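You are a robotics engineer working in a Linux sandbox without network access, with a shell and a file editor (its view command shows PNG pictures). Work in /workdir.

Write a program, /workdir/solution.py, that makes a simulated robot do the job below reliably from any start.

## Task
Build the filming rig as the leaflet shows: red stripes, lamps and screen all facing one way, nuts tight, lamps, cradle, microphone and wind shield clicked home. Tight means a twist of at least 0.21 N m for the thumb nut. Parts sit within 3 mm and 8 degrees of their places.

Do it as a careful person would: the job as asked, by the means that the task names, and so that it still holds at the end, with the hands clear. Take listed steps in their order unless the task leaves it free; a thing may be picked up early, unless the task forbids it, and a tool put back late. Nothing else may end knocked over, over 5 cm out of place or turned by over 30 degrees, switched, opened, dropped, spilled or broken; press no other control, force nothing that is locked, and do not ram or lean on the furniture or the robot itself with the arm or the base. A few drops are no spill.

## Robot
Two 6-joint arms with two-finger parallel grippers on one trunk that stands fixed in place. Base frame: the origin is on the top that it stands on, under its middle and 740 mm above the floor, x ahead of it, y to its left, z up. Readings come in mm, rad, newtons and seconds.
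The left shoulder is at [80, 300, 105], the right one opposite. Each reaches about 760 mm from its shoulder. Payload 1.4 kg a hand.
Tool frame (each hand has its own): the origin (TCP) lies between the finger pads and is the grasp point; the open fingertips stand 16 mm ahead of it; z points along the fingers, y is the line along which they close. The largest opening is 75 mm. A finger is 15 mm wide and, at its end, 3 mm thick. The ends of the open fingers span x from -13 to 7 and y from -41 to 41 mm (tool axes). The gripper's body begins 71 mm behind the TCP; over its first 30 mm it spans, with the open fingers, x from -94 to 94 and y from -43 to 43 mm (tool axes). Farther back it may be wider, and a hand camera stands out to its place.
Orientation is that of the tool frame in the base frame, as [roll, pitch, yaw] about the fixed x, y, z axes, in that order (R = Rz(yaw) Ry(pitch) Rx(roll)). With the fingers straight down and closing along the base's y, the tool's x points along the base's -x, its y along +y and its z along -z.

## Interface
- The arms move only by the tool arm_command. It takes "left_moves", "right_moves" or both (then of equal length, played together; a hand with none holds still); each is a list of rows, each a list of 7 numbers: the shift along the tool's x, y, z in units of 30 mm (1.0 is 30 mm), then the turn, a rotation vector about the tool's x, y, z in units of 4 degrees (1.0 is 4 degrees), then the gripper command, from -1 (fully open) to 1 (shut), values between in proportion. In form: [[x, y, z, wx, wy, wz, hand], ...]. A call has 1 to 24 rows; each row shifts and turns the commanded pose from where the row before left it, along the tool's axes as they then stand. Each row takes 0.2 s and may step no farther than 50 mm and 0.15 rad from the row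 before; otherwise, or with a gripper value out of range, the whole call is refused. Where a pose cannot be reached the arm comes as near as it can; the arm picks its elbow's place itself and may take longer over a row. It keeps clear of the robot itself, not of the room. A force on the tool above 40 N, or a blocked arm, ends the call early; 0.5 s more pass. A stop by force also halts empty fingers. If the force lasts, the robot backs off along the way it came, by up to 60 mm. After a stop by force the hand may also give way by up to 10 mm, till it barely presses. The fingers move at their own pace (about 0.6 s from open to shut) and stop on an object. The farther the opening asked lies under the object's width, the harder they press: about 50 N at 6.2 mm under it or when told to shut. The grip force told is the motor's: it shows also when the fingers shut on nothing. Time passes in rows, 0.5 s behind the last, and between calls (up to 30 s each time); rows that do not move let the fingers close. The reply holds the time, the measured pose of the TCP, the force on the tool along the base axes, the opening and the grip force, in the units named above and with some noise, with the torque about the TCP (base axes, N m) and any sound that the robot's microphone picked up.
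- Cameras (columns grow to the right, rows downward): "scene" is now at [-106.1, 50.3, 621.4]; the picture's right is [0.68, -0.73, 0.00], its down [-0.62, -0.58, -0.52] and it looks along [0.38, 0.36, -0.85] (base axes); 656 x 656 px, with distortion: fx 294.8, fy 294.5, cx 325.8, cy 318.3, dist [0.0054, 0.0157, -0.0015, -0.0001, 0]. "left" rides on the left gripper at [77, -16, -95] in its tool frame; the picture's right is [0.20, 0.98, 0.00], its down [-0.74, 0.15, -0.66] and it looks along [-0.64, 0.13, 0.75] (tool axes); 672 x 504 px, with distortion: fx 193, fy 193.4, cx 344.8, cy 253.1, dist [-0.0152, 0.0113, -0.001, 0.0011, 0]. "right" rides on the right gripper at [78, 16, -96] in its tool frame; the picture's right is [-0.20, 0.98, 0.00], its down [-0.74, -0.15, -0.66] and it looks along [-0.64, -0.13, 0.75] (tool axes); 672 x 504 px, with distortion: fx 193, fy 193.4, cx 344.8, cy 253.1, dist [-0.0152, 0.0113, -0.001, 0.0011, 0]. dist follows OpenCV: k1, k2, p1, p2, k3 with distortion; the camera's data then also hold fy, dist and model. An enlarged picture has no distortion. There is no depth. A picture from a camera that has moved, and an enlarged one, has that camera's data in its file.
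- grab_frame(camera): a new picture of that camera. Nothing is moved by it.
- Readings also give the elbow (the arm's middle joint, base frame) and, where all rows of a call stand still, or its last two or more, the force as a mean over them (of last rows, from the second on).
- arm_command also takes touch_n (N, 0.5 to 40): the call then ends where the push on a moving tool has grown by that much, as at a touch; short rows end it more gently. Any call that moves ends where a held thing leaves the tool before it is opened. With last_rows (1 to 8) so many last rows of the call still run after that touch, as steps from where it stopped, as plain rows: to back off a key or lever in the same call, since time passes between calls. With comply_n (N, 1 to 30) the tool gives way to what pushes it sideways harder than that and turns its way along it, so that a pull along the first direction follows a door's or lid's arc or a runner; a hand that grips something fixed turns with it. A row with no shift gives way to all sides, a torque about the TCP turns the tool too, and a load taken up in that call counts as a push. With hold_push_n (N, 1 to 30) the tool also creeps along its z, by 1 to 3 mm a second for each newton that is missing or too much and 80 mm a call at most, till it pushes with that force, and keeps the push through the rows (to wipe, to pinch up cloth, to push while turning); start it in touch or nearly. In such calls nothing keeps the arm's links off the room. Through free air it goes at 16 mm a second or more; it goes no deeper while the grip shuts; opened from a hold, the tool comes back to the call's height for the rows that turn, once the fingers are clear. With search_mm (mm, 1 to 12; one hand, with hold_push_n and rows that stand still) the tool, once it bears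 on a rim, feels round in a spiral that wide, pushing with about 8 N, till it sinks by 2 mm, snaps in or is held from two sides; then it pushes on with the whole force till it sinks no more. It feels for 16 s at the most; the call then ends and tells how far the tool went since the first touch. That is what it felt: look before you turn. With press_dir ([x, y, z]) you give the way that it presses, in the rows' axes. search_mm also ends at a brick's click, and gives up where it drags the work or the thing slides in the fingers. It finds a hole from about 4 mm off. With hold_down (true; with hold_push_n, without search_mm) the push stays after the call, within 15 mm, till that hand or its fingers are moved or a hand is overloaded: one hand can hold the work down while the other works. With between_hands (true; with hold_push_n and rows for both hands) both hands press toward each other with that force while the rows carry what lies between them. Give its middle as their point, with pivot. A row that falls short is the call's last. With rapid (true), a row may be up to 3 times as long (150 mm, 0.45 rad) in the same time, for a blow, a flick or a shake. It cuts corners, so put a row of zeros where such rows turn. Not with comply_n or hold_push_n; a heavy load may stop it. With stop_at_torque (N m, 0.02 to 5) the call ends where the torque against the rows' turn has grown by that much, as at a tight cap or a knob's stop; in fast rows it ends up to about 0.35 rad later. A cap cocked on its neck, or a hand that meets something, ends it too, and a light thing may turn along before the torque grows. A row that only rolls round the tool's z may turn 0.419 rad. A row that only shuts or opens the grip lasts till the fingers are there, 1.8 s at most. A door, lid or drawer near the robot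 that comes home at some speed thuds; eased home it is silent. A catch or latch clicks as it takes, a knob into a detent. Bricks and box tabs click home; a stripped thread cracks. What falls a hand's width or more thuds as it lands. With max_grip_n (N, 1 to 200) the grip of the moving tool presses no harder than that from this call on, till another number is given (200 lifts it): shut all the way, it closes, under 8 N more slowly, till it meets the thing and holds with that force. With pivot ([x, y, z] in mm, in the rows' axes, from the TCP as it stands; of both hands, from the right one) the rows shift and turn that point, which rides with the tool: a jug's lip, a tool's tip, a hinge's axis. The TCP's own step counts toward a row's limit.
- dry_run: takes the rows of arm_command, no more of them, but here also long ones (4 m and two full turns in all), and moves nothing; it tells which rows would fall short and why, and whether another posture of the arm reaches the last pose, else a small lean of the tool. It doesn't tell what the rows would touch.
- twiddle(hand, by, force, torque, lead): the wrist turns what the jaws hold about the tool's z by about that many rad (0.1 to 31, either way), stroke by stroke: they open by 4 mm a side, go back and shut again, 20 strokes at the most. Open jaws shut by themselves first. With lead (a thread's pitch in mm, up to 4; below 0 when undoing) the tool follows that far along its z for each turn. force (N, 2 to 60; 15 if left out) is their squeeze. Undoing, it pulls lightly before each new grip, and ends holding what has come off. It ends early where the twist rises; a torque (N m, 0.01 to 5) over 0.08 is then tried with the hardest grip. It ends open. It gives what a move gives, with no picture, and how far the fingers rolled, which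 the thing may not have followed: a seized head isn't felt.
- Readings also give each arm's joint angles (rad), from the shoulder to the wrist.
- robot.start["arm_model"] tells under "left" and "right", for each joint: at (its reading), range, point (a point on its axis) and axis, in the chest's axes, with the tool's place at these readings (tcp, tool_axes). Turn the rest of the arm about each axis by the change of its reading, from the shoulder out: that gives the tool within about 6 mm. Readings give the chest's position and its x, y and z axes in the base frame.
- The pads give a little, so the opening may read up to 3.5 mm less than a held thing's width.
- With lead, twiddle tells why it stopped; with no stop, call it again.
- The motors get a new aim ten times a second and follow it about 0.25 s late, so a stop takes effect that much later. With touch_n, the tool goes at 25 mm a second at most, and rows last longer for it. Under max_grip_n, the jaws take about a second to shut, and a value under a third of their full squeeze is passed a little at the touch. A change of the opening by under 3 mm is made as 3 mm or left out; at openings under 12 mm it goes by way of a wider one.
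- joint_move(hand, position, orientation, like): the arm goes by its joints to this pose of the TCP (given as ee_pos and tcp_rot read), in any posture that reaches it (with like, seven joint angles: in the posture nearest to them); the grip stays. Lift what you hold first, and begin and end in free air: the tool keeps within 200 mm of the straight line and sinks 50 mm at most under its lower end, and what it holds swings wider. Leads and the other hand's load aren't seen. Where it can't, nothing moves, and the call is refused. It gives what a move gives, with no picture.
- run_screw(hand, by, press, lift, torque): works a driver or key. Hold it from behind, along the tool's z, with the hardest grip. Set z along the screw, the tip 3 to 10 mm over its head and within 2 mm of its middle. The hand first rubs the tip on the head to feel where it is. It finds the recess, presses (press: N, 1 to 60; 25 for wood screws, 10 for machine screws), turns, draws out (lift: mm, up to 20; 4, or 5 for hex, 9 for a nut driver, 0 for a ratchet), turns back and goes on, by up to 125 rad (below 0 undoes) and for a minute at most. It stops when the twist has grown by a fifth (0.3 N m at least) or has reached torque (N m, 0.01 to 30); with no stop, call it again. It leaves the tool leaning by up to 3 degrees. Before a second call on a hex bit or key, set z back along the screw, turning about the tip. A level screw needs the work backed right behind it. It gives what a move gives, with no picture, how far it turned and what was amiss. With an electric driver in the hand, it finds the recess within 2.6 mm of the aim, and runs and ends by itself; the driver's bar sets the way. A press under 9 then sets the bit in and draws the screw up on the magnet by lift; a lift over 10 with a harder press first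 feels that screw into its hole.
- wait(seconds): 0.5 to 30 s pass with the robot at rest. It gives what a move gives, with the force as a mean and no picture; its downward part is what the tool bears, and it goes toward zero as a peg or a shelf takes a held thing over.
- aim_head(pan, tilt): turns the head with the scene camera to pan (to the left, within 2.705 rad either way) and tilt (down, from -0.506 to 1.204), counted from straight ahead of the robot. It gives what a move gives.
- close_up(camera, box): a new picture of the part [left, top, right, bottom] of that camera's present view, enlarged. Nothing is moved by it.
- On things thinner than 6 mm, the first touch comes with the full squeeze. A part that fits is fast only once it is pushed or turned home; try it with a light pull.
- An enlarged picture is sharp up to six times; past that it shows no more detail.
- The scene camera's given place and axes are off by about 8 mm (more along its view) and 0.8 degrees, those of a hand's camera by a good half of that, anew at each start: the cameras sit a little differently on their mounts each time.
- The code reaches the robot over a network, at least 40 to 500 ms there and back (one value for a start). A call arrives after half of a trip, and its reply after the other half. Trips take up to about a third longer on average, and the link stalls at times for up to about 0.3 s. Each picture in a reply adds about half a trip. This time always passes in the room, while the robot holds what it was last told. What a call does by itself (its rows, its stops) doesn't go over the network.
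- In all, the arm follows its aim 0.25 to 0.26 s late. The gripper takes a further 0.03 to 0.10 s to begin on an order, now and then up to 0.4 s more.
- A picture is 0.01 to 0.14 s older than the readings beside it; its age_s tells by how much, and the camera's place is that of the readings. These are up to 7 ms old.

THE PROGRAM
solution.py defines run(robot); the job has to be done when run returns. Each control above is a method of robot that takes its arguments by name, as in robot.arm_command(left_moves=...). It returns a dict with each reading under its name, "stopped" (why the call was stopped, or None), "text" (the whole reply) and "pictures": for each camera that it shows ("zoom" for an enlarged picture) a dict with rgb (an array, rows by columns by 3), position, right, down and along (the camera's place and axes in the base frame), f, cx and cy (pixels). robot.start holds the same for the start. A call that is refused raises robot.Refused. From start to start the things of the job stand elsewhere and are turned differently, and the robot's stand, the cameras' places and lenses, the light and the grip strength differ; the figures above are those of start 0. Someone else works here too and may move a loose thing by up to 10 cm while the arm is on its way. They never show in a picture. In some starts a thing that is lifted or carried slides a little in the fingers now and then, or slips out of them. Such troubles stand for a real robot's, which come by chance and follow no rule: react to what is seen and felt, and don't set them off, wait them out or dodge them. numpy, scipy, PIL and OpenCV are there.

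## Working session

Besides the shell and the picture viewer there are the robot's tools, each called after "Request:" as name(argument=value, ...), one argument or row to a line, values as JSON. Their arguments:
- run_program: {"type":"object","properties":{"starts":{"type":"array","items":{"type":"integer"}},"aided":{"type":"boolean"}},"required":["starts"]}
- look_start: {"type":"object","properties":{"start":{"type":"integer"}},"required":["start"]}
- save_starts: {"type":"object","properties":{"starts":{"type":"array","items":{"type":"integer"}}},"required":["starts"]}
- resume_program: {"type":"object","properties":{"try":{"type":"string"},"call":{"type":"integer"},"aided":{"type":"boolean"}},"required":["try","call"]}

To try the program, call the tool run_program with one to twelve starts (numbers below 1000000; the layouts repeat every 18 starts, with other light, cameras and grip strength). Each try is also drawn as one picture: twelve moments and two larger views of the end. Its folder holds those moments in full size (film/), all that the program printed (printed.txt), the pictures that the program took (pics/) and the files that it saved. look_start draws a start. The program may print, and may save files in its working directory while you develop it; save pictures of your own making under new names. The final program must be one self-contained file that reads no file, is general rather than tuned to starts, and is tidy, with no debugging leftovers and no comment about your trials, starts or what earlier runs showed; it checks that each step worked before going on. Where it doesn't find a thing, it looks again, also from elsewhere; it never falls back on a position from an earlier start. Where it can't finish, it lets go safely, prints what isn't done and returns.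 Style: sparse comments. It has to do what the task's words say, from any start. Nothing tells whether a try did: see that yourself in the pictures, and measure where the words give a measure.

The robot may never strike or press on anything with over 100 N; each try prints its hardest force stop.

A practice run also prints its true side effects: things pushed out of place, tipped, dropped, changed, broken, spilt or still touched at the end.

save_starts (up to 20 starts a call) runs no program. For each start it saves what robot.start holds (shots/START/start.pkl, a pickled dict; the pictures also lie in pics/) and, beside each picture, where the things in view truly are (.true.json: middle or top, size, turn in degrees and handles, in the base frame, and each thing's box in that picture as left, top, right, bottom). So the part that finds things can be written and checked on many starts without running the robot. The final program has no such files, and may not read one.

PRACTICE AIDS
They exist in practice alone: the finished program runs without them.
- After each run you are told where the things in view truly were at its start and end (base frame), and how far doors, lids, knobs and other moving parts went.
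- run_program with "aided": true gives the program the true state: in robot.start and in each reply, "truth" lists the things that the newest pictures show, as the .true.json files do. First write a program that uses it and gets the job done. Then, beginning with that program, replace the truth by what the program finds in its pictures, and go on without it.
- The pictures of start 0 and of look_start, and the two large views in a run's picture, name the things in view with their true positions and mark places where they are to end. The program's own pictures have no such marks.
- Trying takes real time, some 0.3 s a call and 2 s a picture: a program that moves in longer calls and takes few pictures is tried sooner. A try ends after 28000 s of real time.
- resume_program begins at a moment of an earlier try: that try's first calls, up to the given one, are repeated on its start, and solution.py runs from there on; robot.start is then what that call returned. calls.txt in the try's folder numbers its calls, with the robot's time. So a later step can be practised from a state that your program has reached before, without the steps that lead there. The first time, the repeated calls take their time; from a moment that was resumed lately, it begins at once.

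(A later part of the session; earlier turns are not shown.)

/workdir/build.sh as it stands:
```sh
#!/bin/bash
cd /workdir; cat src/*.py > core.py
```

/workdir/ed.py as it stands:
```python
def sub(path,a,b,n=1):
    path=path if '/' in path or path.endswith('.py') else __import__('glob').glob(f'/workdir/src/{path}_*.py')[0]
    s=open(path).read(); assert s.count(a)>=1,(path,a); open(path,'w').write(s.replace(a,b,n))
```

```bash
cd /workdir && python3 - <<'E'
from ed import sub
sub('20',"shown = (np.maximum(first, second) > np.where(flat, 0.12, 0)) & ~sliver","shown = (np.maximum(first, second) > 0.12) & ~sliver")
E
./build.sh; cat src/10_math.py src/20_shape.py src/25_models.py
```

```text
"""Builds the filming rig, mostly with the left arm.

The arm's readings are only roughly true, so every part is found by fitting its edges to the hand
camera's pictures, and a held part is steered by where it is seen relative to its seat.
Lengths are in mm. In a part's frame x is its front, z is up and the origin is at its underside.
"""
from contextlib import contextmanager, suppress
from dataclasses import dataclass, replace
from functools import cache, partial
from itertools import pairwise, product

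import cv2
import numpy as np
from scipy.linalg import block_diag
from scipy.spatial import ConvexHull
from scipy.spatial.transform import Rotation

EX, EY, EZ = np.eye(3)
DEG = np.pi / 180
norm = np.linalg.norm


def unit(v):
    v = np.asarray(v, float)
    return v / np.maximum(norm(v, axis=-1, keepdims=True), 1e-9)


def rot(w):
    return cv2.Rodrigues(np.asarray(w, float))[0]


def rotvec(R):
    return Rotation.from_matrix(R).as_rotvec()


def frame(p=(0, 0, 0), R=None, yaw=0.0):
    T = np.eye(4)
    T[:3, :3] = rot(EZ * yaw * DEG) if R is None else R
    T[:3, 3] = p
    return T


def inv(T):
    return frame(-T[:3, :3].T @ T[:3, 3], T[:3, :3].T)


def apply(T, points):
    return np.asarray(points, float) @ T[:3, :3].T + T[:3, 3]


def shifted(T, d):
    return frame(T[:3, 3] + d, T[:3, :3])


def twisted(T, twist, about):
    """T shifted by twist[:3] and turned by twist[3:] about a point, in base axes."""
    R = rot(twist[3:])
    return frame(about + R @ (T[:3, 3] - about) + twist[:3], R @ T[:3, :3])


def between(A, B):
    """The twist about A's origin that takes A to B."""
    return np.r_[B[:3, 3] - A[:3, 3], rotvec(B[:3, :3] @ A[:3, :3].T)]


def carrier(T):
    """Takes a twist in T's own frame to one about the base frame's origin."""
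    R = T[:3, :3]
    return np.block([[R, np.cross(np.eye(3), T[:3, 3]) @ R], [np.zeros((3, 3)), R]])


def yaw_of(T):
    return np.arctan2(T[1, 0], T[0, 0]) / DEG


def lean_of(T):
    return np.arccos(np.clip(T[2, 2], -1, 1)) / DEG


def wrap(angle, period=360.0):
    return (angle + period / 2) % period - period / 2
PAINTS = ("any", "dark", "grey", "light", "red", "wood", "blue", "orange", "brass", "yellow", "pale yellow", "mint")


def polygon(r, z, sides):
    a = (np.arange(sides) + 0.5) * 2 * np.pi / sides
    return np.c_[r * np.cos(a), r * np.sin(a), np.full(sides, z)]


class Shape:
    """Edges to look for, and convex solids that hide what is behind them."""

    def __init__(self, step=1.5, pitch=6.0):
        self.step, self.pitch = step, pitch
        self.rows, self.solids, self.barrels, self.domes = [], [], [], []
        self.corners, self.skin = np.zeros((0, 3)), np.zeros((0, 3))

    def edge(self, points, along, inward, face, other_face, paint):
        """inward points from the edge into the face; other_face is the neighbouring face's normal."""
        n = len(points)
        parts = [np.broadcast_to(np.asarray(v, float), (n, 3)) for v in (points, along, inward, face, other_face)]
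        self.rows.append(np.c_[np.hstack(parts), np.full(n, PAINTS.index(paint)), np.full(n, len(self.rows))])

    def line(self, a, b, inward, face, other_face, paint):
        a, b = np.asarray(a, float), np.asarray(b, float)
        n = int(np.clip(norm(b - a) / self.step, 2, 90))
        points = a + np.outer((np.arange(n) + 1) / (n + 1), b - a)
        self.edge(points, unit(b - a), inward, face, other_face, paint)

    def solid(self, corners):
        corners = np.asarray(corners, float)
        hull = ConvexHull(corners)
        self.solids.append((np.unique(hull.equations.round(5), axis=0), corners))
        self.corners = np.vstack([self.corners, corners])
        self.middle = (self.corners.min(0) + self.corners.max(0)) / 2
        points = []
        for a, b, c in corners[hull.simplices]:
            n = int(2 * max(norm(b - a), norm(c - a), norm(c - b)) / self.pitch) + 1
            i, j = np.triu_indices(n + 1)
            points.append(a + np.outer(i, b - a) / n + np.outer(n - j, c - a) / n)
        points = np.vstack(points)
        spaced = np.unique(np.floor(points / self.pitch), axis=0, return_index=True)[1]
        self.skin = np.vstack([self.skin, corners, points[spaced]])
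        return self

    def box(self, x, y, z, paint=None, skip=()):
        """skip names faces ("x-") or edges ("x-z+") that show no edge."""
        span = np.array([x, y, z], float)
        self.solid([(a, b, c) for a in x for b in y for c in z])
        for i, j, k in ((0, 1, 2), (0, 2, 1), (1, 2, 0)) if paint else ():
            for si, sj in ((0, 0), (0, 1), (1, 0), (1, 1)):
                names = "xyz"[i] + "-+"[si], "xyz"[j] + "-+"[sj]
                if not {names[0], names[1], names[0] + names[1]} & set(skip):
                    ends = np.zeros((2, 3))
                    ends[:, i], ends[:, j], ends[:, k] = span[i, si], span[j, sj], span[k]
                    ni, nj = np.eye(3)[i] * (2 * si - 1), np.eye(3)[j] * (2 * sj - 1)
                    self.line(ends[0], ends[1], -nj, ni, nj, paint)
        return self

    def patch(self, x, y, z, paint, face=EZ):
        """A flat rectangle; the coordinate along its face's normal is a single number."""
        span = np.array([np.broadcast_to(v, 2) for v in (x, y, z)], float)
        i, j = np.flatnonzero(span[:, 0] != span[:, 1])
        for u, v in ((i, j), (j, i)):
            for side in (0, 1):
                ends = span.T.copy()
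                ends[:, u] = span[u, side]
                self.line(ends[0], ends[1], np.eye(3)[u] * (1 - 2 * side), face, face, paint)
        return self

    def circle(self, r, z, paint, at=(0, 0), face=EZ, rim=False):
        n = int(max(16, 2 * np.pi * r / self.step * 1.5)) // 4
        for quarter in range(4):
            a = (quarter + np.arange(n) / n) * np.pi / 2
            out = np.c_[np.cos(a), np.sin(a), 0 * a]
            self.edge(np.r_[at, z] + r * out, np.cross(EZ, out), -out, face, out if rim else face, paint)
        return self

    def rim(self, r, z, paint, sides):
        """The upper edges of a prism."""
        ring = polygon(r, z, sides)
        for a, b in zip(ring, np.roll(ring, -1, 0)):
            out = unit((a + b) * (1, 1, 0))
            self.line(a, b, -out, EZ, out, paint)
        return self

    def cylinder(self, r, z, paint=None, at=(0, 0), rims=(0, 1), hides=True):
        a = np.arange(12) * np.pi / 6
        if hides:
            self.solid([(at[0] + r * c, at[1] + r * s, h) for c, s in zip(np.cos(a), np.sin(a)) for h in z])
        if paint:
            self.barrels.append((r, z, at, PAINTS.index(paint)))
            for end in rims:
                self.circle(r, z[end], paint, at, EZ * (2 * end - 1), rim=True)
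        return self

    def dome(self, profile, paint, sides=48, squash=np.eye(3)):
        """A convex round body, given by (radius, height) pairs; only its outline is looked for."""
        self.domes.append((np.vstack([polygon(r, z, sides) for r, z in profile]) @ squash, PAINTS.index(paint)))
        return self.solid(np.vstack([polygon(r, z, 12) for r, z in profile]) @ squash)

    def outline(self, points, eye):
        middle = points.mean(0)
        p = (points - eye) @ np.linalg.svd([middle - eye])[2].T
        ring = points[ConvexHull(p[:, 1:] / np.abs(p[:, :1])).vertices]
        sides = np.roll(ring, -1, 0) - ring
        ends = np.cumsum(norm(sides, axis=1))
        run = np.arange(0, ends[-1], self.step)
        i = np.searchsorted(ends, run)
        along = unit(sides[i])
        at = ring[i] + sides[i] - along * (ends[i] - run)[:, None]
        out = unit(np.cross(along, at - eye))
        out *= np.sign(((at - middle) * out).sum(1))[:, None]
        return at, along, out, np.floor(6 * run / ends[-1])

    def samples(self, eye):
        """Edge points that face the eye: point, tangent, way into the paint, outward normal, paint, edge."""
        t = np.vstack([np.zeros((0, 17)), *self.rows])
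        ray = unit(eye - t[:, :3])
        first, second = (t[:, 9:12] * ray).sum(1), (t[:, 12:15] * ray).sum(1)
        flat = (t[:, 9:12] == t[:, 12:15]).all(1)
        inward = np.where(((second > first) & ~flat)[:, None], -t[:, 9:12], t[:, 6:9])
        sliver = (np.minimum(first, second) > 0) & (np.minimum(first, second) < 0.1)
        shown = (np.maximum(first, second) > 0.12) & ~sliver
        out = [np.c_[t[:, :6], inward, unit(t[:, 9:12] + t[:, 12:15]), t[:, 15:]][shown]]
        for k, (r, z, at, paint) in enumerate(self.barrels):
            d = eye[:2] - at
            if norm(d) > 1.2 * r:
                n = int(max(3, (z[1] - z[0]) / self.step))
                for side in (0, 1):
                    a = np.arctan2(d[1], d[0]) + (2 * side - 1) * np.arccos(r / norm(d))
                    o = np.array([np.cos(a), np.sin(a), 0])
                    rows = np.tile(np.r_[np.r_[at, 0] + r * o, EZ, -o, o, paint, len(self.rows) + 2 * k + side], (n, 1))
                    rows[:, 2] = np.linspace(z[0], z[1], n + 2)[1:-1]
                    out.append(rows)
        for points, paint in self.domes:
            at, along, normal, sector = self.outline(points, eye)
            out.append(np.c_[at, along, -normal, normal, np.full(len(at), paint), 900 + sector])
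        return np.vstack(out)

    def hides(self, points, eye, margin):
        """Which points lie behind this shape's solids, grown by the margin; all in its own frame."""
        hidden = np.zeros(len(points), bool)
        for planes, _ in self.solids:
            a = points @ planes[:, :3].T + planes[:, 3] - margin
            b = planes[:, :3] @ eye + planes[:, 3] - margin
            maybe = np.flatnonzero(~((a > 0) & (b > 0)).any(1) & ~hidden)
            a = a[maybe]
            cut = a / np.where(np.abs(a - b) < 1e-9, 1e-9, a - b)
            hidden[maybe] = np.where(a > 0, cut, 0).max(1) < np.where(b > 0, cut, 1).min(1)
        return hidden

    def distance(self, points, most=30.0):
        """The least distance of some points from this shape's solids; below zero inside."""
        for planes, corners in self.solids:
            near = ((points > corners.min(0) - most) & (points < corners.max(0) + most)).all(1)
            if near.any():
                beyond = np.maximum(points[near] - corners.max(0), corners.min(0) - points[near]).clip(0)
                gap = (points[near] @ planes[:, :3].T + planes[:, 3]).max(1)
                most = min(most, np.where(gap > 0, np.maximum(gap, norm(beyond, axis=1)), gap).min())
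        return most


POSTS = [(-40, -75), (-40, 75)]
SOCKET, BRACKET = (30, -50), (30, 45)


def both(half, middle=0.0):
    return middle - half, middle + half


def side(sign, a, b, middle=0.0):
    return sorted((middle + sign * a, middle + sign * b))


def base_shape():
    s = Shape().box(both(69.8), both(129.7), (0, 11.6), "grey").patch((58.7, 67.2), both(125.2), 12.6, "red")
    s.cylinder(11.9, (12, 25.7), at=SOCKET).circle(11.9, 25.7, "any", SOCKET).circle(6.3, 25.7, "any", SOCKET)
    for post, k in zip(POSTS, (-1, 1)):
        s.cylinder(3.9, (12, 121), "any", post, rims=())
        s.box(both(19.5, BRACKET[0]), side(k, 27.2, 29.6, BRACKET[1]), (12, 17.2), "any", skip=("z-",))
        for j in (-1, 1):
            s.box(side(j, 17.1, 19.5, BRACKET[0]), side(k, 13.2, 27.2, BRACKET[1]), (12, 17.2), "any", skip=("z-",))
    return s


def tray_shape(slots, holes=()):
    s = Shape(pitch=20).box(both(85), both(95), (0, 19.8), "wood")
    for x, y, half_x, half_y in slots:
        s.patch(both(half_x, x), both(half_y, y), 20, "any")
    for x, y, r in holes:
        s.circle(r, 20, "any", (x, y))
    return s


def bar_shape():
    s = Shape().box(both(17.7), both(159.8), (0, 14), "any").patch((12.9, 17.5), both(155.2), 14, "red")
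    for y in (-135, 0, 135):
        s.patch(both(6.4), both(6.4, y), 14, "any")
    return s.circle(4.4, 14, "any", (0, -75)).circle(4.4, 14, "any", (0, 75))


def lamp_shape():
    s = Shape().box(both(5.9), both(5.9), (0, 12), "dark", skip=("z+",)).box(both(9), both(9), (12, 22))
    s.box((-9.8, 9.8), both(26.8), (22.2, 71.8), "dark", skip=("x+y-", "x+y+", "x+z-"))
    s.box((-25.9, -9.8), both(21.3), (22.2, 61.9), "dark", skip=("x+",)).patch((-23.1, -9.8), both(18.5), 61.9, "dark")
    s.box((9.8, 17.8), both(26.8), (22.2, 25), "dark", skip=("x-", "z+"))
    for k in (-1, 1):
        s.box((9.8, 17.8), side(k, 23.7, 26.8), (22.2, 71.8), "dark", skip=("x-",))
        s.box((14.9, 17.8), side(k, 20.5, 23.7), (25, 71.8), "dark", skip=("y" + "-+"[k > 0],))
    return s


def cradle_shape():
    s = Shape().box(both(5.9), both(5.9), (0, 12), "dark", skip=("z+",)).box(both(9.8), both(9.8), (12, 35.5), "dark")
    s.box(both(5.3), both(74.9), (36.5, 40)).box((5.3, 8.6), both(74.9), (36.5, 47), "dark")
    s.box((-8.6, -5.3), both(74.9), (36.5, 52), "dark").box((-8.6, -5.3), both(29.9), (52, 74), "dark", skip=("z-",))
    for k in (-1, 1):
        s.box(both(8.6), side(k, 74.9, 77.8), (36.5, 57.9), "dark")
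    return s


def battery_shape():
    s = Shape().box(both(5.8), both(17.8), (0, 53.9), "blue")
    for k in (-1, 1):
        s.patch(k * 5.9, both(17.8), (43, 49), "any", k * EX).patch(both(5.8), k * 17.9, (43, 49), "any", k * EY)
    return s


def shield_shape(way=EY, width=33.6):
    """The foam, squashed along a way to a width."""
    profile = [(16.8, 0.2)] + [(8.9 + 8 * np.cos(a), 31.7 + 8 * np.sin(a)) for a in np.linspace(0, np.pi / 2, 7)]
    return Shape().dome(profile, "pale yellow", squash=np.eye(3) - max(0, 1 - width / 33.6) * np.outer(way, way))


def finger_shape(k, mirror):
    """The finger on side k, in the tool's axes, with its pad in the plane y = 0."""
    s = Shape(pitch=4.0)
    middle = [(x, k * y, -10) for x in (-27, 6.5) for y in (0, 6)]
    s.solid(middle + [(x, k * y, z) for x, z in ((-8, 15), (0, 16), (6.5, 13)) for y in (0, 3)])
    s.solid(middle + [(x, k * y, z) for x in (-68, 6.5) for y in (0, 23) for z in (-52, -71)])
    for a, b, inward in np.multiply(FINGER_EDGES[k * mirror], (1, mirror, 1)):
        toward = unit((80, -17 * mirror, -94) - a)
        s.line(a, b, inward, toward, toward, "dark")
    return s


FINGER_EDGES = {
    -1: [((6.24, -2.42, 11.56), (6.21, -5.68, -6.8), (-0.5, 1.1, -0.7)),
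         ((6.63, -5.41, -10.84), (5.23, -24.37, -53.93), (-0.5, 1.1, -0.7)),
         ((4.82, -24.94, -55.19), (5.56, -24.44, -61.73), (-0.5, 1.1, -0.7)),
         ((6.07, -24.03, -62.92), (5.78, -6.03, -62.74), (0.7, -0.2, 0.7)),
         ((-3.81, 0.94, 12.25), (-68.63, -2.99, -52.41), (-0.2, -1, 0)),
         ((5.56, -5.12, -62.35), (-27.12, -5.14, -62.27), (0.2, 1, 0))],
    1: [((6.82, 1.33, 11.16), (6.88, 5.85, -13.41), (-0.9, -0.8, -0.7)),
        ((7.19, 6.49, -16.2), (7.13, 20.81, -49.71), (-0.9, -0.8, -0.7)),
        ((5.85, 22.39, -51.07), (6.03, 22.24, -68.43), (-0.9, -0.8, -0.7)),
        ((-7.63, -0.36, 13.77), (-53.76, 2.03, -39.75), (0.2, 1, 0)),
        ((3.94, -0.06, 14.89), (-5.44, 0.28, 15.58), (-0.5, 1.1, -0.7)),
        ((5.28, 21.89, -68.73), (5.81, -3.49, -69.04), (0.7, -0.2, 0.7))]}

SHAPES = {
    "base": base_shape(),
    "bar": bar_shape(),
    "lamp": lamp_shape(),
    "cradle": cradle_shape(),
    "battery": battery_shape(),
    "lamp tray": tray_shape([(x, y, *half) for x, *half in ((-50, 7.1, 7.1), (10, 7.1, 19.2), (60, 3, 24.2)) for y in (-48, 48)]),
    "phone tray": tray_shape([(-60, 0, 5.5, 74.7), (-5, 0, 7.1, 7.1)], [(55, -62, 7.2), (55, 0, 12.2), (55, 62, 12.2)]),
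    "filter": Shape().box(both(1.7), both(22.8), (0, 61.9), "orange"),
    "phone": Shape().box(both(4.2), both(73.3), (0, 70.6), "mint"),
    "tube": Shape().cylinder(10.85, (0, 80), "dark").circle(4.4, 80, "dark"),
    "microphone": Shape().cylinder(5.9, (0, 12), "any", rims=(0,)).cylinder(10.8, (12, 58), "any")
                         .cylinder(8.9, (58, 79.6), "grey", rims=(1,)),
    "shield": shield_shape(),
    "nut": Shape(1.0).cylinder(8, (0, 5)).dome([(14.5, 5), (15, 5.5), (15, 14.5), (14.5, 15)], "brass", 12)
                     .rim(14.55, 15, "brass", 12).circle(4.5, 15, "any"),
    "remote": Shape().box(both(14.6), both(24.6), (0, 17.9), "light")
                     .circle(5.3, 18, "grey", (0, -11)).circle(5.3, 18, "grey", (0, 11)),
    **{f"{hand} finger {k}": finger_shape(k, mirror) for hand, mirror in (("left", 1), ("right", -1)) for k in (-1, 1)},
    "tool": Shape(pitch=9).box((-94, 7), both(46), (-104, -71)).cylinder(34, (-190, -104), at=(-44, 0)),
    "camera": Shape(pitch=5).box(both(14), both(14), (-22, 4)),
}
```

```bash
cd /workdir && cat src/30_vision.py src/40_arm.py src/50_world.py
```

```text
def ramp(x, lo, hi):
    return np.clip((x - lo) / (hi - lo), 0, 1)


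def paint_match(rgb, paint):
    """How well colours, as fractions of the table's white, match a paint."""
    r, g, b = np.moveaxis(np.log(rgb + 0.03), -1, 0)
    level, warm, pink = (r + g + b) / 3, r - b, r - g
    if paint == "dark":
        return ramp(level, -0.55, -0.85) * ramp(np.abs(warm), 0.65, 0.4)
    if paint == "grey":
        return ramp(level, -0.15, -0.35) * ramp(np.abs(warm), 0.5, 0.3)
    if paint == "light":
        return ramp(level, -1.0, -0.6) * ramp(np.abs(warm), 0.4, 0.25)
    if paint == "red":
        return ramp(pink, 0.25, 0.5) * ramp(g - b, 0.4, 0.25)
    if paint == "wood":
        return ramp(warm, 0.15, 0.3) * ramp(warm, 1.1, 0.85) * ramp(pink, 0.03, 0.1) * ramp(g - b, 0.03, 0.1)
    if paint == "blue":
        return ramp(warm, -0.1, -0.3)
    if paint == "orange":
        return ramp(warm, 0.65, 0.95) * ramp(g - b, 0.3, 0.5)
    if paint == "brass":
        return ramp(warm, 0.4, 0.65) * ramp(g - b, 0.2, 0.4) * ramp(pink, 0.08, 0.16)
    if paint == "yellow":
        return ramp(g - b, 0.5, 0.9) * ramp(pink, 0.3, 0.2)
    if paint == "pale yellow":
        return ramp(g - b, 0.02, 0.12) * ramp(pink, 0.4, 0.3)
    if paint == "mint":
        return ramp(pink, -0.04, -0.12) * ramp(g - b, -0.15, -0.05)
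    return np.ones_like(level)


def pose_of(picture):
    """A camera's pose as the readings have it: x right, y down, z along."""
    return frame(picture["position"], Rotation.from_matrix(np.c_[picture["right"], picture["down"], picture["along"]]).as_matrix())


class View:
    """A picture without distortion, its colours as fractions of white, seen by a camera at rest."""

    def __init__(self, picture, camera, white):
        rgb = np.ascontiguousarray(picture["rgb"])
        self.camera = camera
        self.f = np.array([picture["f"], picture.get("fy", picture["f"])])
        self.c = np.array([picture["cx"], picture["cy"]])
        self.size = np.array(rgb.shape[1::-1])
        if picture.get("dist") is not None:
            K = np.array([[self.f[0], 0, self.c[0]], [0, self.f[1], self.c[1]], [0, 0, 1]])
            maps = cv2.initUndistortRectifyMap(K, np.asarray(picture["dist"], float), None, K, tuple(self.size), cv2.CV_32FC1)
            rgb = cv2.remap(rgb, *maps, cv2.INTER_CUBIC, borderValue=0)
            self.valid = cv2.remap(np.ones(rgb.shape[:2], np.uint8), *maps, cv2.INTER_NEAREST, borderValue=0)
        else:
            self.valid = np.ones(rgb.shape[:2], np.uint8)
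        self.valid = cv2.erode(self.valid, np.ones((9, 9), np.uint8), borderValue=0)
        self.rgb = rgb / np.float32(white)

    @property
    def pose(self):
        return self.camera.pose

    def project(self, points):
        p = apply(inv(self.pose), points)
        return p[..., :2] / np.maximum(p[..., 2:], 1e-3) * self.f + self.c, p[..., 2]

    def inside(self, uv):
        col, row = np.clip(uv, 0, self.size - 1).astype(int).T
        return self.valid[row, col] > 0

    def rays(self, uv):
        d = (np.asarray(uv, float) - self.c) / self.f
        return np.concatenate([d, np.ones_like(d[..., :1])], -1) @ self.pose[:3, :3].T

    def on_plane(self, uv, z):
        d = self.rays(uv)
        return self.pose[:3, 3] + d * ((z - self.pose[2, 3]) / d[..., 2:])


class Edges:
    """The visible edge points of some bodies in a view, and the picture's edges near them."""

    def __init__(self, view, bodies, blockers, most=700):
        eye = view.pose[:3, 3]
        parts = []
        for k, body in enumerate(bodies):
            s = body.shape.samples(apply(inv(body.pose), eye))
            R = body.pose[:3, :3]
            s = np.c_[apply(body.pose, s[:, :3]), s[:, 3:6] @ R.T, s[:, 6:9] @ R.T, s[:, 9:12] @ R.T,
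                      s[:, 12], s[:, 13] + 1000 * k, np.full(len(s), k)]
            uv, depth = view.project(s[:, :3])
            keep = view.inside(uv) & (depth > 25)
            s, uv = s[keep], uv[keep]
            cell = np.floor(uv / 3) @ (1, 1000) + s[:, 13] * 1e6
            parts.append(s[np.sort(np.unique(cell, return_index=True)[1])])
        s = np.vstack(parts)
        hidden = np.zeros(len(s), bool)
        for other in blockers:
            T = inv(other.pose)
            own = np.array([b is other for b in bodies])[s[:, 14].astype(int)]
            for group, lift, margin in ((own, 0.3, -0.05), (~own, 1.2, 0.6)):
                i = np.flatnonzero(group & ~hidden)
                hidden[i] = other.shape.hides(apply(T, s[i, :3] + lift * s[i, 9:12]), apply(T, eye), margin)
        s = s[~hidden]
        tangent = view.project(s[:, :3] + 0.1 * s[:, 3:6])[0] - view.project(s[:, :3])[0]
        s = s[norm(tangent, axis=1) * view.project(s[:, :3])[1] > 0.02 * view.f[0]]
        if len(s) > most:
            per_edge = np.unique(s[:, 13], return_inverse=True, return_counts=True)
            chance = per_edge[2][per_edge[1]] ** -0.5
            total = np.floor(np.cumsum(np.minimum(1, chance * most / chance.sum())))
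            s = s[np.diff(total, prepend=0) > 0]
        self.view, self.points, self.paint, self.owner = view, s[:, :3], s[:, 12], s[:, 14].astype(int)
        self.edge = np.unique(s[:, 13], return_inverse=True)[1]
        self.uv, self.depth = view.project(self.points)
        self.tangent = unit(view.project(self.points + 0.1 * s[:, 3:6])[0] - self.uv)
        n = self.tangent[:, ::-1] * (1, -1)
        side = ((view.project(self.points + 0.1 * s[:, 6:9])[0] - self.uv) * n).sum(1)
        self.normal = n = n * np.where(side < 0, -1, 1)[:, None]
        slope = np.c_[n * view.f, -((self.uv - view.c) * n).sum(1)] / self.depth[:, None]
        self.slope = slope @ view.pose[:3, :3].T

    def jacobian(self):
        return np.c_[self.slope, np.cross(self.points, self.slope)]

    def measure(self, reach, peaks=5):
        """Finds the strongest edges within reach (pixels) along each normal, with the right paint inside."""
        self.step = step = float(np.clip(np.median(reach) / 18, 0.8, 4))
        half = int(min(reach.max() / step, 60)) + 5
        s = np.arange(-half, half + 1) * step
        image = cv2.GaussianBlur(self.view.rgb, (0, 0), 0.6 * step + 0.2)
        profile = 0
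        for t in (-2, -1, 0, 1, 2):
            at = (self.uv + t * max(1, step / 2) * self.tangent)[:, None] + s[:, None] * self.normal[:, None]
            profile = profile + cv2.remap(image, at.astype(np.float32), None, cv2.INTER_LINEAR, borderMode=cv2.BORDER_REPLICATE) / 5
        change = profile[:, 2:] - profile[:, :-2]
        grad = norm(change, axis=2)
        level = np.maximum(profile[:, 2:], profile[:, :-2]).mean(2) + 0.12
        a, b, c = grad[:, :-2], grad[:, 1:-1], grad[:, 2:]
        where = s[2:-2] + step * np.clip(0.5 * (a - c) / np.minimum(a - 2 * b + c, -1e-9), -0.5, 0.5)
        contrast = (b / level[:, 1:-1]) ** 2
        strength = contrast / (contrast + 0.05 ** 2) * (b >= a) * (b > c) * (np.abs(where) < reach[:, None] + 2)
        for k in np.unique(self.paint).astype(int):
            rows = self.paint == k
            match = paint_match(profile[rows], PAINTS[k])
            inner = np.c_[match[:, 5:], match[:, -1]]
            strength[rows] *= 0.05 + 0.95 * np.maximum(match[:, 4:], inner)
        near = strength * (1 - 0.3 * np.abs(where) / (reach[:, None] + 2))
        best = np.argsort(-near, axis=1)[:, :peaks]
        self.where = np.take_along_axis(where, best, 1).astype(np.float32)
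        self.strength = np.take_along_axis(strength, best, 1).astype(np.float32)

    def match(self, shift, width):
        """For rows of predicted shifts: each point's best nearby edge and how well it agrees."""
        agree = self.strength * np.exp(-0.5 * ((self.where - np.float32(shift)[..., None]) / np.float32(width)[:, None]) ** 2)
        best = agree.argmax(-1)
        return self.where[np.arange(len(self.uv)), best], agree.max(-1)


def pose_in(reply, side):
    return frame(reply[side + "_ee_pos"], Rotation.from_euler("xyz", reply[side + "_tcp_rot"]).as_matrix())


class Chain:
    """An arm's kinematics, for many postures at once."""
    JOINTS = [0, 1, 3, 4, 5, 6]

    def __init__(self, start, side):
        model, chest = start["arm_model"][side], np.array(start["chest position"])
        self.mount = inv(pose_in(start, side)) @ pose_of(start["pictures"][side])
        self.at, self.range, point, axis = (np.array(model[key], float)[self.JOINTS]
                                            for key in ("at", "range", "point", "axis"))
        self.point, self.axis = point + chest, unit(axis)
        self.tool = frame(model["tcp"] + chest, Rotation.from_matrix(np.transpose(model["tool_axes"])).as_matrix())
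        self.foot = self.point[0] * (1, 1, 0)
        self.range[2, 0] = 26 * DEG     # a straight elbow is hard to steer

    def forward(self, q):
        """The tool's pose, and a point on each joint's axis with its direction."""
        q = np.asarray(q, float)
        T = np.tile(np.eye(4), q.shape[:-1] + (1, 1))
        points, axes = [], []
        for i, (point, axis) in enumerate(zip(self.point, self.axis)):
            points.append(T[..., :3, :3] @ point + T[..., :3, 3])
            axes.append(T[..., :3, :3] @ axis)
            K, angle = np.cross(np.eye(3), axis), (q[..., i] - self.at[i])[..., None, None]
            turn = np.tile(np.eye(4), q.shape[:-1] + (1, 1))
            turn[..., :3, :3] += np.sin(angle) * K + (1 - np.cos(angle)) * (K @ K)
            turn[..., :3, 3] = point - turn[..., :3, :3] @ point
            T = T @ turn
        return T @ self.tool, np.stack(points, -2), np.stack(axes, -2)

    def guess(self, goals):
        """Rough joint angles, with the elbow up."""
        wrist = goals[:, :3] @ (-44, 0, -165, 1) - self.foot
        bearing, reach = np.arctan2(wrist[:, 1], wrist[:, 0]), norm(wrist[:, :2], axis=1)
        roll = wrap(np.arctan2(-goals[:, 0, 1], goals[:, 1, 1]) - bearing, 2 * np.pi)
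        tilt = np.arctan2((goals[:, :2, 2] * unit(wrist[:, :2])).sum(1), -goals[:, 2, 2])
        shoulder, elbow, mirror = (reach - 275) / 270, 1.85 - (reach - 285) / 240, np.sign(self.axis[0, 2])
        return np.c_[mirror * bearing, shoulder, elbow, np.pi - tilt - shoulder - elbow, 0 * roll + np.pi / 2, -mirror * roll]

    def solve(self, goals, seed=None, within=0.1):
        """Joint angles for each goal, whatever the joints' ranges; NaN where the arm is too short."""
        goals = np.reshape(goals, (-1, 4, 4))
        q = np.array(np.broadcast_to(self.guess(goals) if seed is None else seed, (len(goals), 6)))
        for _ in range(25):
            T, points, axes = self.forward(q)
            miss = np.c_[goals[:, :3, 3] - T[:, :3, 3], 200 * rotvec(goals[:, :3, :3] @ T[:, :3, :3].swapaxes(1, 2))]
            if np.abs(miss).max() < 0.005:
                break
            J = np.concatenate([np.cross(axes, T[:, None, :3, 3] - points), 200 * axes], 2)
            step = np.linalg.solve(J @ J.swapaxes(1, 2) + 25 * np.eye(6), J @ miss[..., None])[..., 0]
            q += step / np.maximum(1, np.abs(step).max(1, keepdims=True) / 0.5)
            q[:, 2] = np.maximum(q[:, 2], 0.1)
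        return np.where(np.abs(miss).max(1, keepdims=True) < within, q, np.nan)

    def room(self, q):
        """How far the joints are from their limits, in degrees; the elbow's count half."""
        room = np.minimum(q - self.range[:, 0], self.range[:, 1] - q) * (1, 1, 0.5, 1, 1, 1)
        return np.nan_to_num(room.min(-1), nan=-9) / DEG

    def load(self, q):
        """A rough measure of gravity's torque at each joint, in N m."""
        T, points, axes = self.forward(q)
        hand = T[..., :3, :3] @ (-40, 0, -110) + T[..., :3, 3]
        lumps = [(points[..., 1:3, :].mean(-2), 13, 1), (points[..., 2:4, :].mean(-2), 10, 2),
                 (points[..., 4, :], 4.5, 3), (points[..., 5, :], 4, 4), (hand, 6, 5)]
        return sum((np.cross(at[..., None, :] - points, -EZ * weight / 1000) * axes).sum(-1) * (np.arange(6) <= joint)
                   for at, weight, joint in lumps)

    def self_gap(self, q):
        """How much room the camera and the gripper's body have from the arm's foot and upper arm."""
        T, points, _ = self.forward(q)
        marks = np.array([self.mount[:3, 3]] + [(x, y, -85) for x in (-85, -40, 0) for y in (-35, 35)])
        marks = marks @ T[..., :3, :3].swapaxes(-1, -2) + T[..., None, :3, 3]
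        gaps = []
        for a, b, radius in ((points[..., 1:2, :], points[..., 2:3, :], (62,) + (76,) * 6),
                             (self.foot, self.foot + 105 * EZ, (83,) + (93,) * 6)):
            along = np.clip(((marks - a) * (b - a)).sum(-1) / ((b - a) ** 2).sum(-1), 0, 1)
            gaps.append((norm(marks - a - along[..., None] * (b - a), axis=-1) - radius).min(-1))
        return np.minimum(*gaps)


class Body:
    """A thing whose pose is known relative to its parent; local is None until it has been found."""

    def __init__(self, kind, slot, parent=None, local=None):
        self.kind, self.shape, self.slot = kind, SHAPES[kind], slot
        self.parent, self.local, self.share, self.misses = parent, local, np.nan, 0
        self.astray = None      # where it was last seen, once it has fallen
        self.homes = []         # (parent, local) of its slot and its seat
        self.top = self.shape.corners[:, 2].max()

    @property
    def pose(self):
        return self.local if self.parent is None else self.parent.pose @ self.local

    @property
    def corners(self):
        return apply(self.pose, self.shape.corners)

    @property
    def middle(self):
        return apply(self.pose, self.shape.middle)

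    @property
    def root(self):
        return self if self.parent is None else self.parent.root


class Limb:
    """Where an arm truly is: its readings, corrected by offsets, sag, a fading drift and a tilted stand."""
    DRIFT = np.array([0.15, 0.15, 0.15, 0.25, 0.25, 0.25]) * DEG

    def __init__(self, world, chain, side):
        self.side = side
        self.world, self.chain, self.q, self.errors = world, chain, chain.at, np.zeros((4, 6))
        later = bool(world.limbs)
        self.slot = world.grow(np.r_[np.array([3 * later, 3, 3, 3, 3, 3, 0, 0.2, 0.2, 1, 1, 0]) * DEG, self.DRIFT,
                                     8 * later, 8 * later, 4, DEG, DEG, 0])
        world.limbs.append(self)
        self.tool = world.add("tool", local=self.tool_at(self.q))
        self.camera = world.add("camera", self.tool, chain.mount, 4.5, 0.3)
        self.fingers = [world.add(f"{side} finger {k}", self.tool, frame()) for k in (-1, 1)]

    def bend(self, q):
        return self.errors[0] + self.errors[1] * self.chain.load(q) + self.errors[2]

    def stand(self):
        return twisted(frame(), self.errors[3], self.chain.foot)

    def tool_at(self, q):
        return self.stand() @ self.chain.forward(q + self.bend(q))[0]

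    def joints_for(self, poses, seed=None):
        """The joint readings at which the tool truly has these poses."""
        true = self.chain.solve(inv(self.stand()) @ np.reshape(poses, (-1, 4, 4)), seed)
        return true - self.bend(true - self.bend(true))

    def update(self, reading):
        q = self.chain.solve(reading, self.q, np.inf)[0]
        self.fade(np.exp(-norm(q - self.q) / 0.6))
        self.q, self.tool.local = q, self.tool_at(q)

    def fade(self, keep):
        cov, drift = self.world.cov, slice(self.slot.start + 12, self.slot.start + 18)
        self.errors = self.errors * np.c_[[1, 1, keep, 1]]
        cov[drift] *= keep
        cov[:, drift] *= keep
        cov[drift, drift] += np.diag(self.DRIFT ** 2 * (1 - keep ** 2))

    def open_to(self, gap):
        for finger, sign in zip(self.fingers, (-1, 1)):
            finger.local = frame(EY * sign * gap / 2)

    def motion(self):
        _, points, axes = self.chain.forward(self.q + self.bend(self.q))
        joints = np.c_[np.cross(points, axes), axes].T
        return np.c_[joints, joints * self.chain.load(self.q), joints, carrier(frame(self.chain.foot))]


class World:
    """One Kalman filter over the arms' errors, the cameras' mounts and the poses of all things."""

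    def __init__(self):
        self.cov, self.limbs, self.bodies = np.zeros((0, 0)), [], []

    def grow(self, sigma):
        self.cov = block_diag(self.cov, np.diag(np.square(sigma)))
        return slice(len(self.cov) - len(sigma), len(self.cov))

    def add(self, kind, parent=None, local=None, shift=0, turn=0):
        body = Body(kind, self.grow(np.zeros(6)), parent, local)
        self.bodies.append(body)
        self.loosen(body, shift, turn)
        return body

    def known(self):
        return [b for b in self.bodies if b.root.local is not None]

    def things(self, but=None):
        """What is known to stand about, without the hands and their loads."""
        return [b for b in self.known() if b.root.kind != "tool" and b is not but]

    def family(self, body):
        return [body] + [b for child in self.bodies if child.parent is body for b in self.family(child)]

    def loosen(self, body, shift, turn, axes=None):
        """Adds doubt to a body's pose, in mm and degrees, in its own frame or in the given one."""
        root = np.diag(np.r_[np.broadcast_to(shift, 3), np.broadcast_to(turn, 3) * DEG])
        if axes is not None:
            root = carrier(inv(body.pose) @ axes) @ root
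        self.cov[body.slot, body.slot] += root @ root.T

    def put(self, body, parent, local, shift, turn):
        """Forgets where a body was and sets it at a place."""
        body.parent, body.local = parent, local
        self.cov[body.slot], self.cov[:, body.slot] = 0, 0
        self.loosen(body, shift, turn)

    def attach(self, body, parent):
        """Hands a body over to another parent, with all that is known of its pose."""
        change = np.eye(len(self.cov))
        change[body.slot] = np.linalg.solve(carrier(body.pose), self.motion(body) - self.motion(parent))
        body.local = body.pose if parent is None else inv(parent.pose) @ body.pose
        body.parent = parent
        self.cov = change @ self.cov @ change.T

    def motion(self, body):
        """How a body's twist about the base frame's origin follows from a change of the state."""
        G = np.zeros((6, len(self.cov)))
        while body is not None:
            G[:, body.slot] = carrier(body.pose)
            for limb in self.limbs:
                if body is limb.tool:
                    G[:, limb.slot] = limb.motion()
            body = body.parent
        return G

    def relative(self, body, other, point):
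        """How a body shifts at a point, and turns, relative to another one as the state changes."""
        return carrier(frame(-np.asarray(point))) @ (self.motion(body) - self.motion(other))

    def nudge(self, change):
        for b in self.known():
            b.local = b.local @ frame(change[b.slot][:3], rot(change[b.slot][3:]))
        for limb in self.limbs:
            limb.errors = limb.errors + change[limb.slot].reshape(4, 6)
            limb.tool.local = limb.tool_at(limb.q)

    def measure(self, rows, miss, sigma):
        """Takes in that rows @ (change of state) is miss."""
        gain = np.linalg.solve(rows @ self.cov @ rows.T + np.diag(np.square(sigma)), rows @ self.cov).T
        self.cov = self.cov - gain @ rows @ self.cov
        self.nudge(gain @ miss)

    def save(self):
        return self.cov.copy(), [limb.errors for limb in self.limbs], [(b.parent, b.local) for b in self.bodies]

    def restore(self, saved):
        self.cov = saved[0].copy()
        for limb, errors in zip(self.limbs, saved[1]):
            limb.errors = errors
        for b, (parent, local) in zip(self.bodies, saved[2]):
            b.parent, b.local = parent, local

    def ways(self, bodies, camera):
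        """The few independent changes of state, one sigma each, that move these bodies in the picture."""
        sigma = np.sqrt(np.diag(self.cov).clip(1e-14))
        values, vectors = np.linalg.eigh(self.cov / np.outer(sigma, sigma))
        root = sigma[:, None] * vectors * np.sqrt(values.clip(0))
        moves = np.vstack([self.relative(b, camera, b.middle)
                           * np.repeat([1, np.ptp(b.shape.corners, axis=0).max() / 2], 3)[:, None] for b in bodies])
        _, size, directions = np.linalg.svd(moves @ root, full_matrices=False)
        return root @ directions[size > 0.03].T

    def fit(self, view, bodies):
        """Fits bodies to a picture's edges; returns how much of their outlines was found, 0 to 1."""
        first, ways = self.save(), self.ways(bodies, view.camera)
        blockers = [b for b in self.known() if b is not view.camera and "finger" not in bodies[0].kind]
        z, scatter = np.zeros(ways.shape[1]), np.eye(ways.shape[1])
        rng = np.random.default_rng(0)
        for turn in range(5):
            e = Edges(view, bodies, blockers)
            if len(e.uv) < 12:
                self.restore(first)
                return np.nan
            moves = np.array([(self.motion(b) - self.motion(view.camera)) @ ways for b in bodies])
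            J = np.einsum("ij,ijk->ik", e.jacobian(), moves[e.owner])
            sigma = norm(J @ scatter, axis=1)
            scale = view.f[0] / e.depth
            last = turn == 4 or turn > 0 and np.median(sigma / scale) < 0.7
            e.measure(3 * sigma + 2 + 0.5 * scale)
            fine = np.maximum(0.9 * e.step, 0.3 * scale)
            per_edge = np.bincount(e.edge)[e.edge]
            weight = 1 / ((0.5 * e.step) ** 2 + per_edge * (0.15 ** 2 + (0.15 * scale) ** 2))
            vote = per_edge ** -0.5

            def score(dz, width):
                return e.match(dz @ J.T, width)[1] @ vote - 0.25 * ((z + dz) ** 2).sum(1)

            dz, tries = np.zeros((1, len(z))), int(np.clip(200 * np.median(sigma / scale), 700, 4000))
            for narrow in () if last else (1, 0.4):
                draws = narrow * rng.normal(size=(tries, len(z))) @ scatter.T + dz[rng.integers(len(dz), size=tries)]
                draws = np.vstack([dz, draws])
                dz = draws[np.argsort(-score(draws, fine + 0.25 * narrow * sigma))[:12]]
            dz = np.vstack([dz, np.zeros_like(z)])
            for loose in (0.3, 0.2, 0.12, 0.06, 0.03, 0, 0, 0):
                where, agree = e.match(dz @ J.T, fine + loose * sigma)
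                w = agree * weight
                H = (J.T * w[:, None]) @ J + np.eye(len(z))
                dz = np.linalg.solve(H, ((w * where) @ J - z)[..., None])[..., 0]
            best = score(dz, fine).argmax()
            z, cov = z + dz[best], np.linalg.inv(H[best])
            scatter = np.linalg.cholesky(3 * cov + 0.25 ** (2 * turn + 2) * np.eye(len(z)))
            self.restore(first)
            self.nudge(ways @ z)
            if last:
                break
        self.cov = self.cov - ways @ (np.eye(len(z)) - cov) @ ways.T
        return float(e.match(J @ dz[best], 1.3 * fine)[1] @ vote / vote.sum())
```

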